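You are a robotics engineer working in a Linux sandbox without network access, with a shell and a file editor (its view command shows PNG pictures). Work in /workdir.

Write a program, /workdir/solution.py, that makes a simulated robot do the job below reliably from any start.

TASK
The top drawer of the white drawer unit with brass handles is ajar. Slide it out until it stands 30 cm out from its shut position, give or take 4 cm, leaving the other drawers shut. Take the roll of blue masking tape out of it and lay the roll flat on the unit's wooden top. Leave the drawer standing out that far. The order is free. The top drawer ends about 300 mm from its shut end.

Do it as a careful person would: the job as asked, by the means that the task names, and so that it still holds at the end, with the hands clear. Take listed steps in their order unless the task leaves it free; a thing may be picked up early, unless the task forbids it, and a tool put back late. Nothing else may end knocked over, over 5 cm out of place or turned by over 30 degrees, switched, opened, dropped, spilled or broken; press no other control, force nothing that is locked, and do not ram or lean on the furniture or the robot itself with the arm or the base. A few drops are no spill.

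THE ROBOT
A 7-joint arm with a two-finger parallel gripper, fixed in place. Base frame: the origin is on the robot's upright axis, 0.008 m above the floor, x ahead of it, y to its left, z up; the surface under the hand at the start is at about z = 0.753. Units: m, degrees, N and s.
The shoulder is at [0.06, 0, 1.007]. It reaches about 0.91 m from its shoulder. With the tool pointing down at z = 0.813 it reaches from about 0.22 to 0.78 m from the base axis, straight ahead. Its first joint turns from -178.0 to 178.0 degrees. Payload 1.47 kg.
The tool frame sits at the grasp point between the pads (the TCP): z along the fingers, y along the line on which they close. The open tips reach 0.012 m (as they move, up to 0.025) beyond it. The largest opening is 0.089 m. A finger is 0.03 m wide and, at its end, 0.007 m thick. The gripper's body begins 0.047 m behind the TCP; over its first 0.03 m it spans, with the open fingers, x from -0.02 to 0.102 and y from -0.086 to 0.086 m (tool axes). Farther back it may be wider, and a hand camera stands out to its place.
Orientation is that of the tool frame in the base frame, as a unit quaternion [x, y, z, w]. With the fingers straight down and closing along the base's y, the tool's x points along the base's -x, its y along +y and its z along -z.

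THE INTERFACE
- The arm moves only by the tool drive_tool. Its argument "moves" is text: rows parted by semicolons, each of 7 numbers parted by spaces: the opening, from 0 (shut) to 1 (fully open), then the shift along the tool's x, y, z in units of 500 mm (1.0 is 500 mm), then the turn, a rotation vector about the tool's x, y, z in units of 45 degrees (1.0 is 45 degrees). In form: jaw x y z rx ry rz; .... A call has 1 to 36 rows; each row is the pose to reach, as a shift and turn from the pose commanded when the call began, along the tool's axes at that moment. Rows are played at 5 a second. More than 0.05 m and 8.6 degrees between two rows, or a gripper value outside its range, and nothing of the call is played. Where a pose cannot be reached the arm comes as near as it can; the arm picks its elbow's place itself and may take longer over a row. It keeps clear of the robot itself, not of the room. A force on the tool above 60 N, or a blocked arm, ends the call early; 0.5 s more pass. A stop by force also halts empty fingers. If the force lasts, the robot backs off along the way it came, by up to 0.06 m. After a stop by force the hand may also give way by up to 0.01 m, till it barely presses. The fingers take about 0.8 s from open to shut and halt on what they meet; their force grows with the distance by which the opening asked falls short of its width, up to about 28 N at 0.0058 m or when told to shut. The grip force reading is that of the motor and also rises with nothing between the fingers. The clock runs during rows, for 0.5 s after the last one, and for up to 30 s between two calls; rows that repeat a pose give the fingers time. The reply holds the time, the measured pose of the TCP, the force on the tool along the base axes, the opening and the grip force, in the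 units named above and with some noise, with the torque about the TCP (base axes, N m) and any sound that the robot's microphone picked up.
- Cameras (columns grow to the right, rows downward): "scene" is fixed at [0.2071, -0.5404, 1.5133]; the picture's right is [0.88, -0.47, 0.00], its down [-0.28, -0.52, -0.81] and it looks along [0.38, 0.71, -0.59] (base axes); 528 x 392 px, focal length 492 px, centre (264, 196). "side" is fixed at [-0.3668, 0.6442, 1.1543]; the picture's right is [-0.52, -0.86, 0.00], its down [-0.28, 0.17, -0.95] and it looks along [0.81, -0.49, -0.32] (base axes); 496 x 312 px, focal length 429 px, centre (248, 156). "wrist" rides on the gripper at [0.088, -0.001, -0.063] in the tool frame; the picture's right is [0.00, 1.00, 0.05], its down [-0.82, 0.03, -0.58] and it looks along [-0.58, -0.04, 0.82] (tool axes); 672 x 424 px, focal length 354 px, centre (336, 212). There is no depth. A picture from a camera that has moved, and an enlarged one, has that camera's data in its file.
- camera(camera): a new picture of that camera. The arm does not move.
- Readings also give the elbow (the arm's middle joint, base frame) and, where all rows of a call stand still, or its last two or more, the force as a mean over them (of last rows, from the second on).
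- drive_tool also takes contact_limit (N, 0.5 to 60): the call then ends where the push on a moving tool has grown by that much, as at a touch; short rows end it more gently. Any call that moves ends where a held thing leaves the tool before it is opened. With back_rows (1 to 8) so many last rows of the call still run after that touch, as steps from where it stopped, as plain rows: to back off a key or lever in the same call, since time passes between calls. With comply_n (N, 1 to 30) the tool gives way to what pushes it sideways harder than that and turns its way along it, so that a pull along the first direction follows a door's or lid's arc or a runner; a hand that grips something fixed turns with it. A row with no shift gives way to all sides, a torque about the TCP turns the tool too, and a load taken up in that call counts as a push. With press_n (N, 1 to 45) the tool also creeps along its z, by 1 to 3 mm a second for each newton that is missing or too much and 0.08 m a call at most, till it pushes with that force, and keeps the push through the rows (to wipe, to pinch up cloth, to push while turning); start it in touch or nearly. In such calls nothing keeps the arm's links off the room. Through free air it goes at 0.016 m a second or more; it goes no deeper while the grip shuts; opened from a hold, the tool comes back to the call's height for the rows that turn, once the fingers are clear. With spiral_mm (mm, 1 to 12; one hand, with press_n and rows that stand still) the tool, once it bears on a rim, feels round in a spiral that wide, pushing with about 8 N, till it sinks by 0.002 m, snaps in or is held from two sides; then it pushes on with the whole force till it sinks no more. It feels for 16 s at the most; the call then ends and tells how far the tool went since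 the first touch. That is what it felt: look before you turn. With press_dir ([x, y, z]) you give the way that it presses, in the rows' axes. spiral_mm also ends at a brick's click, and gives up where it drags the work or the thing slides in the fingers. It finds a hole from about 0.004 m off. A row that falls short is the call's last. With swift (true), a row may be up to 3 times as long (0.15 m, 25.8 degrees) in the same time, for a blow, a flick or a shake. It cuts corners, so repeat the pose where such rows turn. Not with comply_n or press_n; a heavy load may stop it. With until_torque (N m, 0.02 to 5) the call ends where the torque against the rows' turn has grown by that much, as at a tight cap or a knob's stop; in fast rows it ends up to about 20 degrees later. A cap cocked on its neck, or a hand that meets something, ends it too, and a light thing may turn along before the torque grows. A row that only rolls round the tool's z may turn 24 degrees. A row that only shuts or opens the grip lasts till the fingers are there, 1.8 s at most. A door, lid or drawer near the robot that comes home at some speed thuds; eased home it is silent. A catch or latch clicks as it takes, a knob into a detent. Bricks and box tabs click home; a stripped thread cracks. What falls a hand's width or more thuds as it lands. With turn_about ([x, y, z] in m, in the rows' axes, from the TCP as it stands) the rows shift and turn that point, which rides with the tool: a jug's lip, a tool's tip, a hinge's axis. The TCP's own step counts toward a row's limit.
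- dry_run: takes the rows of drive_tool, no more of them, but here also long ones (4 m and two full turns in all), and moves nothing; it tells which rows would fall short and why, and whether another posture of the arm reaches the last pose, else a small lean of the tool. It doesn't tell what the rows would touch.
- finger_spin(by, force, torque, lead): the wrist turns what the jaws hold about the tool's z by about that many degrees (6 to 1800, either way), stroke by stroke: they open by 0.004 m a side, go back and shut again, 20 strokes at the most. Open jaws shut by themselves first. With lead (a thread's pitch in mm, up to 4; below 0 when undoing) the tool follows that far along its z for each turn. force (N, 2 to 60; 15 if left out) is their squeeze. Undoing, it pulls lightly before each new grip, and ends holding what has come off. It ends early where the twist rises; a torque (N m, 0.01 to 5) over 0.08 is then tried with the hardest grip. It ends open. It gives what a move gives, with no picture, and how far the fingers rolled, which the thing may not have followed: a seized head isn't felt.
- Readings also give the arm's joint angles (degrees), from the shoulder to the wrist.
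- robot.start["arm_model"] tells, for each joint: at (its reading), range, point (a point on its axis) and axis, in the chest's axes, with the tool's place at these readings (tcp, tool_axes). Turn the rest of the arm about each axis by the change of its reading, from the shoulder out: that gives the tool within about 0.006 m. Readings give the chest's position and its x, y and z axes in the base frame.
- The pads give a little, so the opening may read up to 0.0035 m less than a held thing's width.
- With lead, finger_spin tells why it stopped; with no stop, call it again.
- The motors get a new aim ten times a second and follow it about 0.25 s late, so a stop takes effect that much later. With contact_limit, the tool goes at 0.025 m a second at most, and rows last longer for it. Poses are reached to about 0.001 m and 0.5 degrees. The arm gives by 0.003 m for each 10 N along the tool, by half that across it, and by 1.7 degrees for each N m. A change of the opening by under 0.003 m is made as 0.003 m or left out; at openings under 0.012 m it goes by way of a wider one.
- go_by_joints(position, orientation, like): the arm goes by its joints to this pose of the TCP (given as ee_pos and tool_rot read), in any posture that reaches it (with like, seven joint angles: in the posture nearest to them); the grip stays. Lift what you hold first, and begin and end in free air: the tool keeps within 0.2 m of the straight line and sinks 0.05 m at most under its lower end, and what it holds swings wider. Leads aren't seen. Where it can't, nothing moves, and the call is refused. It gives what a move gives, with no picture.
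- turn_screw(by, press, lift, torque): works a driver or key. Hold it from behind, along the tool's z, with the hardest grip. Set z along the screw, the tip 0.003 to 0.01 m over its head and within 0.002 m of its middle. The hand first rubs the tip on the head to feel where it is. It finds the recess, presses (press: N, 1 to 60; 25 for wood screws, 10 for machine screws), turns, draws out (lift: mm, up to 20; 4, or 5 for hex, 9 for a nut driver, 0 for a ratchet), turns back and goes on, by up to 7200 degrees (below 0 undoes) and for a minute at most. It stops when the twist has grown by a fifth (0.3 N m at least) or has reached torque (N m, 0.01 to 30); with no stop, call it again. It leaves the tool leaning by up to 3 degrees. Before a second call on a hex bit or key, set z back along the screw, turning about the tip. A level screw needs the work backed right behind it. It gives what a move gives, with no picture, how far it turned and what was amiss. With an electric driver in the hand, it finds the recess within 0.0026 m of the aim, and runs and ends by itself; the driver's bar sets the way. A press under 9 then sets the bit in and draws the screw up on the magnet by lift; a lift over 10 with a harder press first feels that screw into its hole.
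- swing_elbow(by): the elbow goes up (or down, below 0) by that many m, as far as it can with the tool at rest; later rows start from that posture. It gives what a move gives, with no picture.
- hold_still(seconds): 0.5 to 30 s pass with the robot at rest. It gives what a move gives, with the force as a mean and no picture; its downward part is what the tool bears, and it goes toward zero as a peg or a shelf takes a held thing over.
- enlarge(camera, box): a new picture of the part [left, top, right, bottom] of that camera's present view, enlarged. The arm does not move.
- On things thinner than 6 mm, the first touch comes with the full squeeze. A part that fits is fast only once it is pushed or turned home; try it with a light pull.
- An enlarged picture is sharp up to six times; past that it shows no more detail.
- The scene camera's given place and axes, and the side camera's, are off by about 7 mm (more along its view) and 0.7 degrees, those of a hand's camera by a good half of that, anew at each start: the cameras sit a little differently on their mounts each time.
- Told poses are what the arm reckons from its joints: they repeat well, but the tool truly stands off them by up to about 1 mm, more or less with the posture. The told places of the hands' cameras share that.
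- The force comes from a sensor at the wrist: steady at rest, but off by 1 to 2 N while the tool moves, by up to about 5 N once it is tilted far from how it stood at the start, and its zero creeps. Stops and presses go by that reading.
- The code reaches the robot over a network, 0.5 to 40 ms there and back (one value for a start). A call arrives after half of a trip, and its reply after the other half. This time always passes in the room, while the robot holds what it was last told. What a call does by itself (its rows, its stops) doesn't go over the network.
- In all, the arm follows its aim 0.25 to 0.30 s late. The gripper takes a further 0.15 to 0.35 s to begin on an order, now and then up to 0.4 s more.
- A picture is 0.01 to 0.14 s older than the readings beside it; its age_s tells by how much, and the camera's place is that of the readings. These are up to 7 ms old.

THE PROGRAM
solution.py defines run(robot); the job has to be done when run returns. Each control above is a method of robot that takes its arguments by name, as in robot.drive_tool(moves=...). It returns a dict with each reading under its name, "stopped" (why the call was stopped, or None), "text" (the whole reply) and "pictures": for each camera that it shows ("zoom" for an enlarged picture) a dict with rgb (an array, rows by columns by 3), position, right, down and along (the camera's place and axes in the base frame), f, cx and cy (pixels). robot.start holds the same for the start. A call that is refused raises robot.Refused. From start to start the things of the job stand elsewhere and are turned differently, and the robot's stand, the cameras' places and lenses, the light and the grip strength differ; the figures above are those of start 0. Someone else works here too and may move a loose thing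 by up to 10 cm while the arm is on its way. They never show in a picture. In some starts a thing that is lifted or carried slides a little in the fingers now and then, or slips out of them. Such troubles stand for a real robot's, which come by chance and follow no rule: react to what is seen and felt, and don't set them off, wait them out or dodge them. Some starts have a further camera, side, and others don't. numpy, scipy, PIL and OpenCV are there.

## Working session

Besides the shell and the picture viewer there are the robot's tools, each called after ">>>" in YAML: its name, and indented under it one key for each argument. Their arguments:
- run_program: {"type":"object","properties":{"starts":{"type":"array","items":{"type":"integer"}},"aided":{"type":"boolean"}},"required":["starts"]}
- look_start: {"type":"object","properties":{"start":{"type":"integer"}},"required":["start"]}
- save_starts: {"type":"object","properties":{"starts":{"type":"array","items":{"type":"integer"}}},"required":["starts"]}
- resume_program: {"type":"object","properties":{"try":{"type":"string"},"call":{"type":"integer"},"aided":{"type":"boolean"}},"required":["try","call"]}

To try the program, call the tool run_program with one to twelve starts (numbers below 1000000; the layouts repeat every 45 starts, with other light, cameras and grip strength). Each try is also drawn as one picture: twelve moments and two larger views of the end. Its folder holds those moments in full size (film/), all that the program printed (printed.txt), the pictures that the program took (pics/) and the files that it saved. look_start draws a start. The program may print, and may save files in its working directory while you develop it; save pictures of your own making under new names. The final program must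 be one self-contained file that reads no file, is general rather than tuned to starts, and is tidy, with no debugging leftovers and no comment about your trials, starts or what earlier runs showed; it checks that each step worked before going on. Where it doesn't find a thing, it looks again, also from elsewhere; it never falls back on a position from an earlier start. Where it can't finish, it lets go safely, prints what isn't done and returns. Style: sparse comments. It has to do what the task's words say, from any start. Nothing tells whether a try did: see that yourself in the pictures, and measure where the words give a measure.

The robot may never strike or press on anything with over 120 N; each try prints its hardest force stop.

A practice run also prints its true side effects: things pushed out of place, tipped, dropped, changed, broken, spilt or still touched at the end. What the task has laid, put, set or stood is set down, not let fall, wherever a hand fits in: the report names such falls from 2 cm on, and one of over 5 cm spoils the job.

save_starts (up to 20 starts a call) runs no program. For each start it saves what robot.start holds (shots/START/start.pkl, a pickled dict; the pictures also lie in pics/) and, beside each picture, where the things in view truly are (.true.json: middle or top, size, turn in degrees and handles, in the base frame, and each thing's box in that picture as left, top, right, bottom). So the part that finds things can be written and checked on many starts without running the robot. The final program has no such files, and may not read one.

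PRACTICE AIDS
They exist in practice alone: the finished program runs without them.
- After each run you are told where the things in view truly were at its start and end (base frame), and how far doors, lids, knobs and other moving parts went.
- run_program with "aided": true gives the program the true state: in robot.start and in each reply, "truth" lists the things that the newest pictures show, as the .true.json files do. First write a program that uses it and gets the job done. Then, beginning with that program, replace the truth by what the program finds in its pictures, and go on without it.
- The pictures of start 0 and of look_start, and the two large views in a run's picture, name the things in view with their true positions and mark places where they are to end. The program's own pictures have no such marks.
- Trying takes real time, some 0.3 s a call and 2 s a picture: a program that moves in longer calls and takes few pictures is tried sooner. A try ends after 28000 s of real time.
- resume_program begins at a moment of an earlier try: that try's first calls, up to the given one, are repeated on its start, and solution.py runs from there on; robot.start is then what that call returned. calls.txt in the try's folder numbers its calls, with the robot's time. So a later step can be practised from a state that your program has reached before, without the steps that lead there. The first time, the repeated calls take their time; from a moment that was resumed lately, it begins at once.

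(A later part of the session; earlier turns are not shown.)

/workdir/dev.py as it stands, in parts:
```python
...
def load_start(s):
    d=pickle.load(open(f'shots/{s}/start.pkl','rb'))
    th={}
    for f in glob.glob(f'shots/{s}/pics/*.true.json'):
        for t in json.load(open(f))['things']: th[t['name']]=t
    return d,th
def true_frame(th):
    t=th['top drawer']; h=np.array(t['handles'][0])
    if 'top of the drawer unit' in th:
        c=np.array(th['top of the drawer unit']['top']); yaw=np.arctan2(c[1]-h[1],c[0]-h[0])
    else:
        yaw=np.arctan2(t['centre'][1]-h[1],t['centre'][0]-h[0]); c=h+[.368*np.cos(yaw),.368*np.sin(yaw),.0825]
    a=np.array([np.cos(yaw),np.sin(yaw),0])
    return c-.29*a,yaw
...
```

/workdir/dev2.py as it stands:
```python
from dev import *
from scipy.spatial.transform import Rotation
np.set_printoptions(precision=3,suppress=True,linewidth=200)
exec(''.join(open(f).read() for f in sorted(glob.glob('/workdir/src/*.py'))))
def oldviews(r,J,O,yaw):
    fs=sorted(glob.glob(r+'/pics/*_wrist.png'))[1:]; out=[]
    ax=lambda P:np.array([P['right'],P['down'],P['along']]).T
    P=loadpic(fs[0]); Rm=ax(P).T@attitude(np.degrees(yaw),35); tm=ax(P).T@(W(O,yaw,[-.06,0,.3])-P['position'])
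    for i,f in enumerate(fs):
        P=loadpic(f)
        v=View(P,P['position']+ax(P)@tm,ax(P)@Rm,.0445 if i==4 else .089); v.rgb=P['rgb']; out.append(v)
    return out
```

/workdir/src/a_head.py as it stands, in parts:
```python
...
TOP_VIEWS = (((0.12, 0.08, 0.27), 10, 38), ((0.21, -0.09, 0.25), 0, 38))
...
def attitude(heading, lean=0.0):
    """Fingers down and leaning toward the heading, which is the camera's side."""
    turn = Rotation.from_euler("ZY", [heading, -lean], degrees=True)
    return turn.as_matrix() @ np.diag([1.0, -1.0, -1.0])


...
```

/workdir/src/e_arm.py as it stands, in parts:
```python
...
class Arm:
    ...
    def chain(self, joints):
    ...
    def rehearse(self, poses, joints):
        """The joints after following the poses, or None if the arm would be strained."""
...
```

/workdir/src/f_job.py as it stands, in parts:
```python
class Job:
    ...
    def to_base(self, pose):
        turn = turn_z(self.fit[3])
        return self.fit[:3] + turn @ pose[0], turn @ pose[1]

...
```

```bash
cd /workdir; for r in 008_start49 008_start52 010_start64; do sed -n 2,9p runs/$r/log.txt | grep -o '\[[-0-9., ]*\] elb [0-9.]*'; echo; done; cat > t18.py <<'EOF'
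from dev2 import *
class Rb: pass
rb=Rb(); rb.start,th=load_start(4); O,yaw=true_frame(th); job=Job(rb); job.fit=np.r_[O,yaw,np.zeros(7)]; arm=job.arm
for q in ([-9,-44,41,140,13,45,26],[33,-40,0,140,0,45,30]):
  q=np.array(q,float)
  for p,h,l in (*TOP_VIEWS,((0,0,.2),90,10),((-.045,.06,.03),90,0),((-.28,.06,-.015),90,0),((-.15,.02,.22),90,22)):
    q=arm.rehearse([job.to_base((np.array(p),attitude(h,l)))],q)
    if q is None: print(None); break
    print(np.round(q),arm.chain(q)[2][3])
EOF
python t18.py
```

```text
[-47.2, -17.7, 35.0, 123.5, 10.9, 71.5, 28.7] elb 1.299
[-10.2, -41.5, 44.6, 138.7, 12.0, 43.3, 28.5] elb 1.2508
[-31.8, 13.8, 66.9, 110.4, -40.2, 35.4, 44.3] elb 1.2871
[-27.6, 23.5, 44.2, 105.4, -60.5, 25.3, 57.8] elb 1.261
[-57.7, 36.7, 97.2, 117.3, -32.4, 64.6, -36.4] elb 1.2459
[-22.9, 38.2, 65.3, 122.6, -47.2, 50.1, -17.5] elb 1.2241
[-17.8, 43.5, 58.2, 122.0, -54.3, 46.2, -13.5] elb 1.201
[-17.8, 43.4, 58.2, 122.0, -54.3, 46.2, -13.3] elb 1.201

[65.2, -8.4, -58.4, 113.2, -7.7, 71.4, -18.2] elb 1.3009
[24.1, -35.5, -32.8, 134.7, -49.9, 56.4, 61.4] elb 1.2708
[32.2, 13.5, -61.1, 108.3, 14.2, 30.5, -1.6] elb 1.286
[-2.2, 30.4, -44.3, 98.0, 35.9, 20.2, -16.2] elb 1.2411
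[-1.8, 2.7, -29.9, 112.7, 12.4, 62.1, -79.2] elb 1.2968
[8.1, 17.4, -27.2, 124.5, 12.1, 40.9, -69.8] elb 1.2731
[5.6, 23.8, -23.9, 125.4, 17.1, 33.6, -72.7] elb 1.2559
[5.6, 23.8, -23.9, 125.4, 17.0, 33.5, -72.8] elb 1.2559

[-32.2, -17.3, -15.0, 123.8, -4.8, 73.0, 4.5] elb 1.302
[-27.7, -17.4, 13.0, 126.9, -21.9, 42.2, 46.5] elb 1.3019
[-29.6, 17.7, 10.1, 93.9, -18.1, 35.3, 24.1] elb 1.2699
[-38.8, 30.9, 2.6, 86.7, -22.3, 22.6, 28.6] elb 1.2308
[-63.4, 16.0, 42.2, 99.9, -1.6, 63.7, -63.6] elb 1.2781
[-45.0, 29.2, 33.4, 109.9, -21.5, 47.2, -42.0] elb 1.2411
[-43.6, 34.9, 31.4, 110.1, -26.5, 42.2, -38.7] elb 1.222
[-43.6, 35.0, 31.3, 110.1, -26.5, 42.1, -38.6] elb 1.221

None
[ 24.   7.  10. 110. -32.  31.  47.] [0.138 0.044 1.291]
[ 12.  11.   3. 110. -25.  24.  35.] [0.164 0.024 1.285]
[  8.  -1.  18. 119.  11.  58. -68.] [0.104 0.023 1.3  ]
[ 19.  18.  20. 125. -10.  38. -43.] [0.186 0.063 1.269]
[ 33.   5.  31. 156.  -7.  20. -19.] [0.102 0.06  1.296]
[ 28. -29.   7. 145.  27.  54. -69.] [-0.029 -0.039  1.288]
```

```bash
cd /workdir && wc -l src/*.py && cat src/a_head.py src/b_view.py
```

```text
   53 src/a_head.py
  128 src/b_view.py
  176 src/c_maps.py
  171 src/d_plan.py
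  104 src/e_arm.py
  307 src/f_job.py
  939 total
"""Open the top drawer to 30 cm and lay the roll of tape from it on the unit's top.

Planning is done in the unit's frame: its origin is the middle of the wooden top's
front edge, x points into the unit, y to the left and z up.
"""
import cv2
import numpy as np
from scipy import ndimage
from scipy.optimize import least_squares
from scipy.spatial.transform import Rotation

GOAL = 0.30
UP = np.array([0.0, 0.0, 1.0])
CELL = 0.003

# The drawer unit.
ROUGH_HEIGHT = 0.777
TOP_HALF, TOP_DEPTH, TOP_THICK = 0.236, 0.57, 0.016
PANEL_HALF, PANEL_THICK, PANEL_TOP, PANEL_SHUT = 0.223, 0.018, -0.022, 0.0148
BOX_HALF, BOX_WALL, BOX_TOP, BOX_LENGTH, FLOOR = 0.178, 0.012, -0.048, 0.48, -0.105
RAIL_FRONT, RAIL_BOTTOM = 0.024, -0.036

# The roll: usual radius; height, hole and cardboard rim as shares of the radius.
ROLL_RADIUS, ROLL_HEIGHT, ROLL_HOLE, ROLL_CORE = 0.056, 0.44, 0.66, 0.72

# The hand.
JAW_MAX, TIP, FINGER_HALF = 0.089, 0.025, 0.015
CORNER = np.array([-FINGER_HALF, 0.0, TIP])
PINCH_OPENING, TIP_GAP, MAX_STRETCH = 0.045, 0.0045, 0.632

# Where the hand goes to look at the top: position, heading and lean.
TOP_VIEWS = (((0.12, 0.08, 0.27), 10, 38), ((0.21, -0.09, 0.25), 0, 38))


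class Failure(Exception):
    pass


def turn_z(angle):
    c, s = np.cos(angle), np.sin(angle)
    return np.array([[c, -s, 0], [s, c, 0], [0, 0, 1]])


def attitude(heading, lean=0.0):
    """Fingers down and leaning toward the heading, which is the camera's side."""
    turn = Rotation.from_euler("ZY", [heading, -lean], degrees=True)
    return turn.as_matrix() @ np.diag([1.0, -1.0, -1.0])


def disc(radius):
    return cv2.getStructuringElement(cv2.MORPH_ELLIPSE, (2 * radius + 1, 2 * radius + 1))


class View:
    """A wrist picture as log brightness, warmth (red over blue) and greenness."""

    def __init__(self, picture, tcp, tool_axes, width):
        self.position = np.array(picture["position"], float)
        self.axes = np.array([picture["right"], picture["down"], picture["along"]], float).T
        self.f = picture["f"]
        self.centre = np.array([picture["cx"], picture["cy"]], float)
        rgb = cv2.GaussianBlur(np.asarray(picture["rgb"], np.float32), (0, 0), 0.8)
        r, g, b = np.log(rgb + 8).transpose(2, 0, 1)
        self.colour = np.dstack([(r + g + b) / 3, r - b, g - (r + b) / 2])
        for side in (-1, 1):
            finger = np.array([[x, side * (width / 2 + y), z] for x in (-0.02, 0.02)
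                               for y, z in ((-0.005, 0.027), (0.015, 0.027), (-0.005, -0.05), (0.05, -0.05))])
            outline = self.project(tcp + finger @ tool_axes.T).astype(np.int32)
            cv2.fillConvexPoly(self.colour, cv2.convexHull(outline), (np.nan,) * 3)

    def pose(self, fit=None):
        """The camera in the base frame or, corrected by a fit, in the unit's frame."""
        if fit is None:
            return self.position, self.axes
        back = turn_z(fit[3]).T
        return (back @ (self.position + self.axes @ fit[4:7] - fit[:3]),
                back @ self.axes @ Rotation.from_rotvec(fit[7:10]).as_matrix())

    def project(self, points, fit=None):
        position, axes = self.pose(fit)
        local = (points - position) @ axes
        return self.centre + self.f * local[..., :2] / np.maximum(local[..., 2:], 1e-3)

    def read(self, points, fit=None):
        """Colours at an array (rows, columns, 3) of points; NaN where they aren't in view."""
        uv = (self.project(points, fit) - 0.5).clip(-9, 9999).astype(np.float32)
        return cv2.remap(self.colour, uv, None, cv2.INTER_LINEAR, borderValue=(np.nan,) * 3)


def grid(xs, ys, z):
    x, y = np.meshgrid(xs, ys, indexing="ij")
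    return np.dstack([x, y, np.full_like(x, z)])


def search_unit(views, shoulder):
    """Best match for a wooden edge facing the robot, with a white panel and a brass handle ahead."""
    cell = 0.004
    plane = grid(np.arange(0.15, 0.9, cell), np.arange(-0.75, 0.75, cell), ROUGH_HEIGHT - shoulder[2])

    def mean(image, x0, x1, y0, y1):
        size = (max(1, round((y1 - y0) / cell)), max(1, round((x1 - x0) / cell)))
        shift = np.float32([[1, 0, -round((y0 + y1) / 2 / cell)], [0, 1, -round((x0 + x1) / 2 / cell)]])
        return cv2.warpAffine(cv2.blur(image, size, borderType=cv2.BORDER_CONSTANT), shift, image.shape[::-1])

    def rise(image, axis):
        return np.roll(image, -1, axis) - np.roll(image, 1, axis)

    best = (-np.inf, None)
    for yaw in np.radians(np.arange(-90, 90, 1.5)):
        points = shoulder + plane @ turn_z(yaw).T
        total, count = 0, 0
        for view in views:
            light, warm, _ = view.read(points).transpose(2, 0, 1)
            across, along = (np.abs(rise(light, axis)) + np.abs(rise(warm, axis)) for axis in (1, 0))
            ridge = np.tanh((light - np.roll(light, -5, 0)) / 0.3) + 0.5 * np.tanh((light - np.roll(light, 5, 0)) / 0.2)
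            brass = warm - np.maximum(np.roll(warm, 20, 1), np.roll(warm, -20, 1))
            cues = [np.tanh(rise(warm, 0) / 0.2), np.tanh((across - along) / 0.4), ridge, np.tanh(brass / 0.3).clip(0)]
            total, count = total + np.nan_to_num(cues), count + np.isfinite(cues)
        front, sides, ridge, brass = total / np.maximum(count, 1)
        panel = mean(ridge, -0.006, 0.006, -PANEL_HALF, PANEL_HALF) + mean(brass, -0.028, -0.012, -0.03, 0.03)
        ahead = np.array([np.roll(panel, k, 0) for k in range(5, 28)])
        score = (2 * mean(front, 0, 0, -TOP_HALF, TOP_HALF) + ahead.max(axis=0)
                 + sum(0.5 * mean(sides, 0, 0.15, y, y) for y in (-TOP_HALF, TOP_HALF)))
        i, j = np.unravel_index(score.argmax(), score.shape)
        if score[i, j] > best[0]:
            opening = PANEL_SHUT + cell * (5 + ahead[:, i, j].argmax())
            best = (score[i, j], np.r_[points[i, j], yaw, np.zeros(6), opening])
    return best


def unit_edges(eye, opening):
    """Points on the unit's outline: place, outward normal, colour cue and whether they ride with the drawer."""
    wood, white = (0.3, 1.0, 0.0), (1.0, -0.5, 0.0)
    panel = PANEL_SHUT - opening
    front = -TOP_THICK if eye[0] < 0 else 0.0
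    lines = [((0, -0.22, front), (0, 0.22, front), (-1, 0, 0), wood, 0, 30)]
    for side in (-1, 1):
        z = -TOP_THICK if side * eye[1] > TOP_HALF else 0.0
        x, y = panel + side * PANEL_THICK / 2, side * PANEL_HALF
        lines += [((0.01, side * TOP_HALF, z), (0.4, side * TOP_HALF, z), (0, side, 0), wood, 0, 30),
                  ((x, -0.2, PANEL_TOP), (x, 0.2, PANEL_TOP), (side, 0, 0), white, 1, 20),
                  ((panel - 0.003, y, PANEL_TOP), (panel + 0.003, y, PANEL_TOP), (0, side, 0), white, 1, 3)]
    rows = [(point, normal, cue, rides) for a, b, normal, cue, rides, count in lines
            for point in np.linspace(a, b, count)]
    return [np.array(column, float) for column in zip(*rows)]


def refine_unit(views, fit, height=None):
    """Fit to the pictures' edges: origin (3), yaw, the camera's shift (3) and turn (3) on its mount, opening."""
    if height is not None:
        fit = np.r_[fit[:2], height, fit[3:]]
    for reach in (0.016, 0.010, 0.006, 0.004):
        offsets = np.arange(-reach, reach + 1e-6, 0.0005)
        matches = []
        for view in views:
            points, normals, cues, rides = unit_edges(view.pose(fit)[0], fit[10])
            tangents = np.cross(UP, normals)
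            scan = points[:, None] + offsets[:, None] * normals[:, None]
            contrast = np.mean([view.read(scan + (t * tangents - 0.001 * normals)[:, None], fit)
                                - view.read(scan + (t * tangents + 0.001 * normals)[:, None], fit)
                                for t in (-0.003, 0, 0.003)], axis=0)
            contrast = (contrast * cues[:, None]).sum(axis=2)
            found = points + offsets[contrast.argmax(axis=1), None] * normals
            pixels = view.project(found, fit)
            across = (view.project(found + 0.01 * tangents, fit) - pixels)[:, ::-1] * (1, -1)
            across /= np.linalg.norm(across, axis=1, keepdims=True) + 1e-9
            keep = contrast.max(axis=1) > 0.05
            matches.append((view, points[keep], np.outer(rides[keep], (1, 0, 0)), pixels[keep], across[keep]))

        def residuals(trial):
            misses = [((view.project(points + slide * (fit[10] - trial[10]), trial) - pixels) * across).sum(axis=1)
                      for view, points, slide, pixels, across in matches]
            felt = 0.0 if height is None else (trial[2] - height) / 0.003
            return np.concatenate(misses + [np.tile(np.r_[felt, trial[4:7] / 0.012, trial[7:10] / 0.018], 100)])

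        result = least_squares(residuals, fit, loss="cauchy", f_scale=reach * 200, x_scale=0.01)
        fit = result.x
    misses = result.fun[:-700]
    return fit, (np.abs(misses) < 1.5).sum() / max(len(misses), 60)
```

```bash
cd /workdir && cat src/c_maps.py src/d_plan.py
```

```text
def furniture(opening):
    """The unit as boxes, each a low and a high corner."""
    inner = PANEL_SHUT - opening + PANEL_THICK / 2
    boxes = [((0, -TOP_HALF, -TOP_THICK), (TOP_DEPTH, TOP_HALF, 0)),
             ((RAIL_FRONT, -TOP_HALF, RAIL_BOTTOM), (TOP_DEPTH, TOP_HALF, 0)),
             ((inner - PANEL_THICK, -PANEL_HALF, -0.2), (inner, PANEL_HALF, PANEL_TOP)),
             ((inner, -BOX_HALF, -0.2), (inner + BOX_WALL, BOX_HALF, BOX_TOP))]
    for side in (-1, 1):
        boxes += [((inner, side * BOX_HALF, -0.2), (TOP_DEPTH, side * (BOX_HALF + BOX_WALL), BOX_TOP)),
                  ((RAIL_FRONT, side * (BOX_HALF + BOX_WALL), -0.2), (TOP_DEPTH, side * TOP_HALF, 0))]
    return np.sort(np.array(boxes, float), axis=1)


def box_distance(points, boxes):
    nearest = np.inf
    for low, high in boxes:
        outside = np.maximum(low - points, points - high)
        nearest = np.minimum(nearest, np.linalg.norm(outside.clip(0), axis=-1) + outside.max(axis=-1).clip(None, 0))
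    return nearest


def hidden(eye, points, boxes):
    covered = np.zeros(points.shape[:-1], bool)
    rays = points - eye + 1e-9
    for low, high in boxes:
        a, b = (low - 0.002 - eye) / rays, (high + 0.002 - eye) / rays
        enter, leave = np.minimum(a, b).max(axis=-1), np.maximum(a, b).min(axis=-1)
        covered |= (enter < leave) & (enter < 1) & (leave > 0)
    return covered


class Clutter:
    """Loose things on a level surface, as masks over a grid with the height of each."""

    def __init__(self, points, layers):
        self.corner = points[0, 0]
        self.layers = [(CELL * (ndimage.distance_transform_edt(~mask) - ndimage.distance_transform_edt(mask)), height)
                       for mask, height in layers if mask.any()]

    def distance(self, points):
        local = points - self.corner
        nearest = np.full(points.shape[:-1], 1.0)
        for field, height in self.layers:
            cells = np.rint(local[..., :2] / CELL).astype(int)
            inside = cells.clip(0, np.array(field.shape) - 1)
            beside = field[inside[..., 0], inside[..., 1]] + CELL * np.abs(cells - inside).max(axis=-1)
            above = local[..., 2] - height
            gap = np.hypot(beside.clip(0), above.clip(0)) + np.maximum(beside, above).clip(None, 0)
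            nearest = np.minimum(nearest, gap)
        return nearest


def morph(mask, operation, radius):
    return cv2.morphologyEx(mask.astype(np.uint8), operation, disc(radius)) > 0


def map_top(views, fit):
    """Whatever shows as smooth wood in one of the views is free."""
    points = grid(np.arange(0.006, 0.52, CELL), np.arange(0.008 - TOP_HALF, TOP_HALF - 0.007, CELL), 0.0)
    free, dark = (np.zeros(points.shape[:2], bool) for _ in range(2))
    for view in views:
        colour = view.read(points, fit)
        seen = np.isfinite(colour[..., 0])
        if seen.sum() < 2000:
            continue
        wood = np.median(colour[colour[..., 1] > np.nanpercentile(colour[..., 1], 60)], axis=0)
        light, warm, green = (colour - wood).transpose(2, 0, 1).astype(np.float32)
        smooth = cv2.GaussianBlur(np.nan_to_num(light), (0, 0), 1.2) / (cv2.GaussianBlur(np.float32(seen), (0, 0), 1.2) + 1e-6)
        other = (np.abs(warm) > 0.26) | (np.abs(green) > 0.15) | (np.abs(light - smooth) > 0.06)
        other = ndimage.binary_fill_holes(morph(other, cv2.MORPH_CLOSE, 3))
        labels, _ = ndimage.label(other, np.ones((3, 3)))
        other &= np.bincount(labels.ravel())[labels] > 5
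        free |= seen & ~other
        dark |= (light < -0.3) & (warm < -0.26)
    taken = ~morph(free, cv2.MORPH_OPEN, 6)
    scale = morph(morph(ndimage.binary_fill_holes(dark & taken), cv2.MORPH_OPEN, 15), cv2.MORPH_DILATE, 8)
    vessels = morph(morph(taken & ~scale, cv2.MORPH_OPEN, 6), cv2.MORPH_DILATE, 2)
    bottles = taken & (points[..., 0] > 0.42)
    return Clutter(points, [(taken, 0.021), (vessels, 0.065), (bottles, 0.25)])


def roll_depths(eye, points, roll):
    """For rays through points on the level of the roll's top: how far inside its outline, and outside its core."""
    x, y, level, radius = roll
    start = points[..., :2] - (x, y)
    run = (points - eye)[..., :2] * ROLL_HEIGHT * radius / (eye[2] - points[..., 2:])
    along = (-(start * run).sum(axis=-1) / ((run * run).sum(axis=-1) + 1e-12)).clip(0, 1)
    return (radius - np.linalg.norm(start + along[..., None] * run, axis=-1),
            np.linalg.norm(start, axis=-1) - ROLL_CORE * radius)


def onto_roll(eye, rays, roll):
    return eye + rays * (roll[2] + ROLL_HEIGHT * roll[3] - eye[2]) / rays[..., 2:]


def map_floor(views, fit, opening, roll):
    """Coloured things on the drawer's white floor, apart from the roll."""
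    points = grid(np.arange(RAIL_FRONT + BOX_WALL - opening, 0.1, CELL), np.arange(-BOX_HALF, BOX_HALF, CELL), FLOOR)
    free, taken = (np.zeros(points.shape[:2], bool) for _ in range(2))
    for view in views:
        eye = view.pose(fit)[0]
        colour = view.read(points, fit)
        seen = np.isfinite(colour[..., 0]) & ~hidden(eye, points, furniture(opening))
        seen &= roll_depths(eye, onto_roll(eye, points - eye, roll), roll)[0] < -0.002
        if seen.sum() > 500:
            other = colour[..., 1] > np.percentile(colour[..., 1][seen], 40) + 0.35
            free |= seen & ~morph(other, cv2.MORPH_DILATE, 1)
            taken |= seen & other
    taken &= ~free
    ruler = morph(morph(taken, cv2.MORPH_OPEN, 4), cv2.MORPH_DILATE, 3)
    return Clutter(points, [(taken, 0.003), (morph(taken & ~ruler, cv2.MORPH_DILATE, 1), 0.015)])


def find_roll(views, fit, white, opening, level, radius=None, near=None):
    """The roll as (x, y, level of its underside, radius) and the quality of the match, or (None, 0)."""
    sights = []
    for view in views:
        eye, axes = view.pose(fit)
        colour = view.colour[1::3, 1::3] - white
        v, u = np.mgrid[1.5:view.colour.shape[0]:3, 1.5:view.colour.shape[1]:3]
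        rays = np.dstack([u - view.centre[0], v - view.centre[1], np.full_like(u, view.f)]) @ axes.T
        blue = ((-colour[..., 1] / 2 - colour[..., 2] - 0.3) / 0.2).clip(0, 1)
        points = onto_roll(eye, rays, (0, 0, level, radius or ROLL_RADIUS))
        keep = np.isfinite(blue) & (rays[..., 2] < 0) & ~hidden(eye, points, furniture(opening))
        keep &= (np.abs(points[..., 1]) < TOP_HALF + 0.04) & (points[..., 0] < TOP_DEPTH)
        keep &= points[..., 0] > (-opening if level < RAIL_BOTTOM else -0.05)
        sights.append((eye, rays[keep], blue[keep], points[keep, :2]))
    spots = np.vstack([points[blue > 0.9] for _, _, blue, points in sights])
    if near is not None:
        spots = spots[np.linalg.norm(spots - near[:2], axis=1) < 0.09]
    if len(spots) < 30:
        return None, 0.0
    some = spots[::len(spots) // 200 + 1]
    close = np.linalg.norm(some[:, None] - some, axis=2) < 0.11
    seed = some[close[close.sum(axis=1).argmax()]].mean(axis=0)
    for k, (eye, rays, blue, points) in enumerate(sights):
        keep = np.flatnonzero(np.linalg.norm(points - seed, axis=1) < 0.125)
        keep = keep[np.linspace(0, len(keep) - 1, min(len(keep), 5000)).astype(int)]
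        sights[k] = eye, rays[keep], blue[keep]
    observed = np.concatenate([blue for _, _, blue in sights])

    def render(roll, soft=0.001):
        depths = [np.minimum(*roll_depths(eye, onto_roll(eye, rays, roll), roll)) for eye, rays, _ in sights]
        return 0.5 + 0.5 * np.tanh(np.concatenate(depths) / soft)

    def residuals(roll, soft):
        ties = (roll[2:] - (level, radius or ROLL_RADIUS)) / (0.002 if len(views) > 1 else 0.0001, 0.0002 if radius else 0.001)
        return np.r_[render(roll, soft) - observed, ties]

    steps = np.arange(-0.06, 0.061, 0.01)
    roll = min((np.r_[seed + (dx, dy), level, radius or ROLL_RADIUS] for dx in steps for dy in steps),
               key=lambda trial: np.square(render(trial, 0.004) - observed).sum())
    for soft in (0.003, 0.001):
        roll = least_squares(residuals, roll, args=(soft,), x_scale=0.01).x
    model = render(roll)
    quality = np.minimum(model, observed).sum() / np.maximum(model, observed).sum()
    return (roll, quality) if quality > 0.45 and 0.045 < roll[3] < 0.068 else (None, 0.0)


def measure_opening(view, fit, expected):
    """The opening, from the bright upper face of the front panel with the room beyond it; or None."""
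    openings = np.arange(max(0.03, expected - 0.15), expected + 0.1, 0.001)

    def strip(offset):
        return view.read(grid(PANEL_SHUT - openings + offset, np.arange(-0.21, 0.21, 0.005), PANEL_TOP), fit)

    def share(evidence):
        return np.nansum(np.tanh(evidence), axis=1) / np.isfinite(evidence).sum(axis=1).clip(30)

    outer = strip(-0.006) - strip(-0.012)
    inner = strip(0.006) - strip(0.012)
    beyond = np.maximum(np.linalg.norm(outer[..., 1:], axis=2) / 0.08, outer[..., 0] / 0.5)
    score = 2 * share(beyond) + share(inner[..., 0] / 0.15) - np.abs(openings - expected)
    return openings[score.argmax()] if score.max() > 2.0 else None


def shell(low, high, spacing):
    axes = [np.linspace(a, b, int(np.ceil(abs(b - a) / spacing)) + 1) for a, b in zip(low, high)]
    points = np.stack(np.meshgrid(*axes), axis=-1).reshape(-1, 3)
    return points[(np.isclose(points, low) | np.isclose(points, high)).any(axis=1)]


def hand_points(opening, camera):
    """The outside of the hand and wrist in the tool's frame."""
    half = opening / 2
    parts = [shell((-0.021, -0.052, -0.055), (0.021, 0.052, -0.047), 0.018),
             shell((-0.029, -0.052, -0.09), (0.029, 0.052, -0.055), 0.018),
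             shell((-0.054, -0.022, -0.115), (-0.03, 0.022, -0.075), 0.025),
             shell((-0.04, -0.045, -0.29), (0.04, 0.045, -0.12), 0.03),
             shell((-0.022, -0.016, -0.03), (0.022, 0.016, 0.002), 0.022) @ camera[1].T + camera[0]]
    for side in (-1, 1):
        for out, z0, z1 in ((0.008, 0.015, TIP), (0.013, -0.019, 0.015), (0.03, -0.033, -0.019), (0.05, -0.06, -0.035)):
            parts.append(shell((-FINGER_HALF, side * half, z0), (FINGER_HALF, side * (half + out), z1), 0.017))
    return np.vstack(parts)


def pinch_pose(roll, heading, lean, side):
    """One finger in the roll's hole and one outside it, their lowest corner just above the surface."""
    axes, angle = attitude(heading, lean), np.radians(lean)
    depth = ROLL_HEIGHT * roll[3] - TIP_GAP
    ahead = (depth * np.tan(angle) - 2 * FINGER_HALF * np.cos(angle)) / 2
    corner = roll[:3] + turn_z(np.radians(heading)) @ (ahead, side * 0.76 * roll[3], TIP_GAP)
    return corner - axes @ CORNER, axes


def reach_pose(corner, heading):
    """Shut fingers with their lowest corner at a point, as flat as passing under the top needs."""
    depth = corner[0] + 0.052 * abs(np.sin(np.radians(heading)))
    axes = attitude(heading, np.interp(depth, (0.01, 0.025, 0.04, 0.05, 0.06), (50, 60, 72, 77, 79)))
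    return corner - axes @ CORNER, axes


def shifted(pose, shift):
    return pose[0] + shift, pose[1]


class Planner:
    """Chooses how to take the roll and where to lay it, in the unit's frame."""

    def __init__(self, camera, shoulder, opening, top, floor=None):
        self.shoulder, self.top, self.floor = shoulder, top, floor
        self.open_hand, self.shut_hand = hand_points(PINCH_OPENING, camera), hand_points(0.0, camera)
        surroundings = [((-1, TOP_HALF + 0.06, -1), (1, 1, 1)),
                        ((0.1, -1, -1), (1, -TOP_HALF - 0.05, 0.13)),
                        ((-1, -1, -1), (1, -TOP_HALF, -0.01)),
                        ((-1, -1, -1), (-opening, 1, -0.01))]
        self.boxes = np.vstack([furniture(opening), surroundings])

    def room(self, points):
        return np.minimum(box_distance(points, self.boxes), self.top.distance(points)).min(axis=-1)

    def floor_room(self, points):
        return self.floor.distance(points).min() if self.floor else 1.0

    @staticmethod
    def swept(hand, poses):
        return np.vstack([position + hand @ axes.T for position, axes in poses])

    def bearing(self, points):
        return np.degrees(np.arctan2(points[..., 1] - self.shoulder[1], points[..., 0] - self.shoulder[0]))

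    def stretch(self, positions, axes):
        """Distance from the shoulder to the wrist."""
        wrist = positions - 0.247 * axes[:, 2] - self.shoulder
        along = wrist @ axes[:, 2]
        return np.hypot(along, np.sqrt((wrist * wrist).sum(axis=-1) - along ** 2) - 0.076)

    def panel_pose(self, opening):
        poses = [(np.array([PANEL_SHUT - opening, y, PANEL_TOP + TIP - 0.018]), attitude(90))
                 for y in (0.06, 0.09, 0.03, 0.12, 0.0, -0.03)]
        return max(poses, key=lambda pose: min(self.top.distance(self.swept(self.open_hand, [pose])).min(), 0.015))

    @staticmethod
    def way_out(roll, pose):
        """Shifts that take the pinched roll off its surface and out from under the top."""
        shifts = [pose[1][:, 2] * 0.028 / pose[1][2, 2]]
        excess = roll[0] + shifts[0][0] + roll[3] + 0.018
        if roll[2] < RAIL_BOTTOM and excess > 0:
            shifts.append(shifts[0] - (excess, 0, 0))
        return shifts

    def grasps(self, roll):
        found = []
        for lean, cost in ((0, 0.002), (20, 0.0), (35, 0.001), (45, 0.01)):
            for heading in range(-50, 181, 10):
                for side in (-1, 1):
                    pose = pinch_pose(roll, heading, lean, side)
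                    way = [pose] + [shifted(pose, shift) for shift in self.way_out(roll, pose)]
                    points = self.swept(self.open_hand, way + [shifted(way[-1], 0.04 * UP)])
                    room = self.room(points[points[:, 2] > roll[2] + 0.012])
                    if room > 0.004 and self.stretch(*pose) < MAX_STRETCH:
                        loose = self.floor_room(points)
                        score = (min(room, 0.015) + min(loose, 0.008) + 4 * min(loose, 0) - cost
                                 - 2e-5 * abs(heading - self.bearing(pose[0])))
                        found.append((score, heading, lean, side))
        return sorted(found, reverse=True)

    def spots(self, radius, avoid):
        points = grid(np.arange(0.04, 0.4, 0.006), np.arange(-0.198, 0.2, 0.006), 0.0).reshape(-1, 3)
        gap = self.top.distance(points) - radius
        margin = np.minimum(points[:, 0], TOP_HALF - np.abs(points[:, 1])) - radius
        score = (gap.clip(None, 0.025) + 2 * gap.clip(None, 0.01) + 0.5 * margin.clip(None, 0.025)
                 + 2 * margin.clip(None, 0.005) - 0.03 * points[:, 0])
        keep = (gap > 0.002) & (margin > -0.012)
        for place in avoid:
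            score -= 0.05 * (np.linalg.norm(points[:, :2] - place[:2], axis=1) < 0.05)
        return points[keep], score[keep]

    def placements(self, spots, radius, lean, side):
        found = []
        for heading in range(-75, 136, 15):
            offset, axes = pinch_pose(np.array([0, 0, 0, radius]), heading, lean, side)
            stretch = self.stretch(spots[0] + offset, axes)
            score = spots[1] - 0.3 * (stretch - 0.6).clip(0) - 6e-5 * np.abs(heading - self.bearing(spots[0]))
            chosen = [k for k in np.argsort(-score) if stretch[k] < MAX_STRETCH][:60]
            if chosen:
                hand = offset + self.open_hand @ axes.T
                room = self.room(spots[0][chosen, None] + hand[(hand[:, 2] > 0.015) & (hand[:, 2] < 0.15)])
                score = score[chosen] + room.clip(None, 0.015) + 2 * room.clip(None, 0.006)
                if room[score.argmax()] > 0:
                    found.append((score.max(), heading, np.r_[spots[0][chosen[score.argmax()]], radius]))
        return sorted(found, key=lambda entry: -entry[0])

    def carry(self, roll, grasp, spot, end_heading):
        """Poses from the pinch to just above the spot, as low as the things on the top allow."""
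        heading, lean, side = grasp
        pose = pinch_pose(roll, *grasp)
        shifts = self.way_out(roll, pose)
        start = roll[:2] + shifts[-1][:2]
        for height in (0.025, 0.045, 0.065, 0.09, 0.12):
            rolls = [np.r_[start + t * (spot[:2] - start), max(height, roll[2] + 0.028), roll[3]] for t in np.linspace(0, 1, 13)]
            over = [pinch_pose(at, angle, lean, side) for at, angle in zip(rolls, np.linspace(heading, end_heading, 13))]
            rims = np.array([at[:3] + turn_z(angle) @ (at[3], 0, 0) for at in rolls for angle in np.arange(0, 6.3, 0.4)])
            if self.top.distance(np.vstack([rims, self.swept(self.open_hand, over)])).min() > 0.018:
                break
        return [shifted(pose, shift) for shift in shifts] + over

    def transfers(self, roll, avoid):
        """Candidates (grasp, spot, heading there), the best first."""
        spots, placements, ranked = self.spots(roll[3], avoid), {}, []
        for score, heading, lean, side in self.grasps(roll):
            if (lean, side) not in placements:
                placements[lean, side] = self.placements(spots, roll[3], lean, side)[:4]
            ranked += [(score + more, (heading, lean, side), spot, end) for more, end, spot in placements[lean, side]]
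        return [entry[1:] for entry in sorted(ranked, key=lambda entry: -entry[0])]

    def drag(self, roll):
        """Heading, and the way of a fingertip that draws the roll out by the top of its near wall; or None."""
        best, height = (-np.inf, None), FLOOR + ROLL_HEIGHT * roll[3]
        for heading in (-25, -20, -15, -10, -5, -2, 5, 10):
            reach = 0.08 - 0.052 * abs(np.sin(np.radians(heading)))
            start = np.array([min(roll[0] - 0.82 * roll[3], reach), roll[1], height])
            bite = start[0] - (roll[0] - roll[3])
            for aside in (0.0, 0.02, -0.02, 0.04, -0.04, 0.06):
                way = np.linspace(0, 1, 25)[:, None] * (min(-0.015 - roll[0], -0.035), aside, 0)
                hand = self.swept(self.shut_hand, [reach_pose(corner, heading) for corner in start + way[::3]])
                room = min(box_distance(hand, self.boxes[2:]).min(), self.top.distance(hand).min())
                if bite < 0 or room < 0.001 or abs(roll[1] + aside) + roll[3] > BOX_HALF + 0.005:
                    continue
                score = (3 * min(bite, 0.008) + min(room, 0.008) + min(self.floor_room(hand), 0.004)
                         + 0.5 * min(self.floor_room(roll[:3] + way[6:]) - roll[3], 0.015)
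                         - 0.05 * abs(aside) - 0.08 * max(0, -0.04 - roll[1] - aside) - 1e-4 * abs(heading + 12))
                if score > best[0]:
                    best = (score, (heading, start + way))
        return best[1]
```

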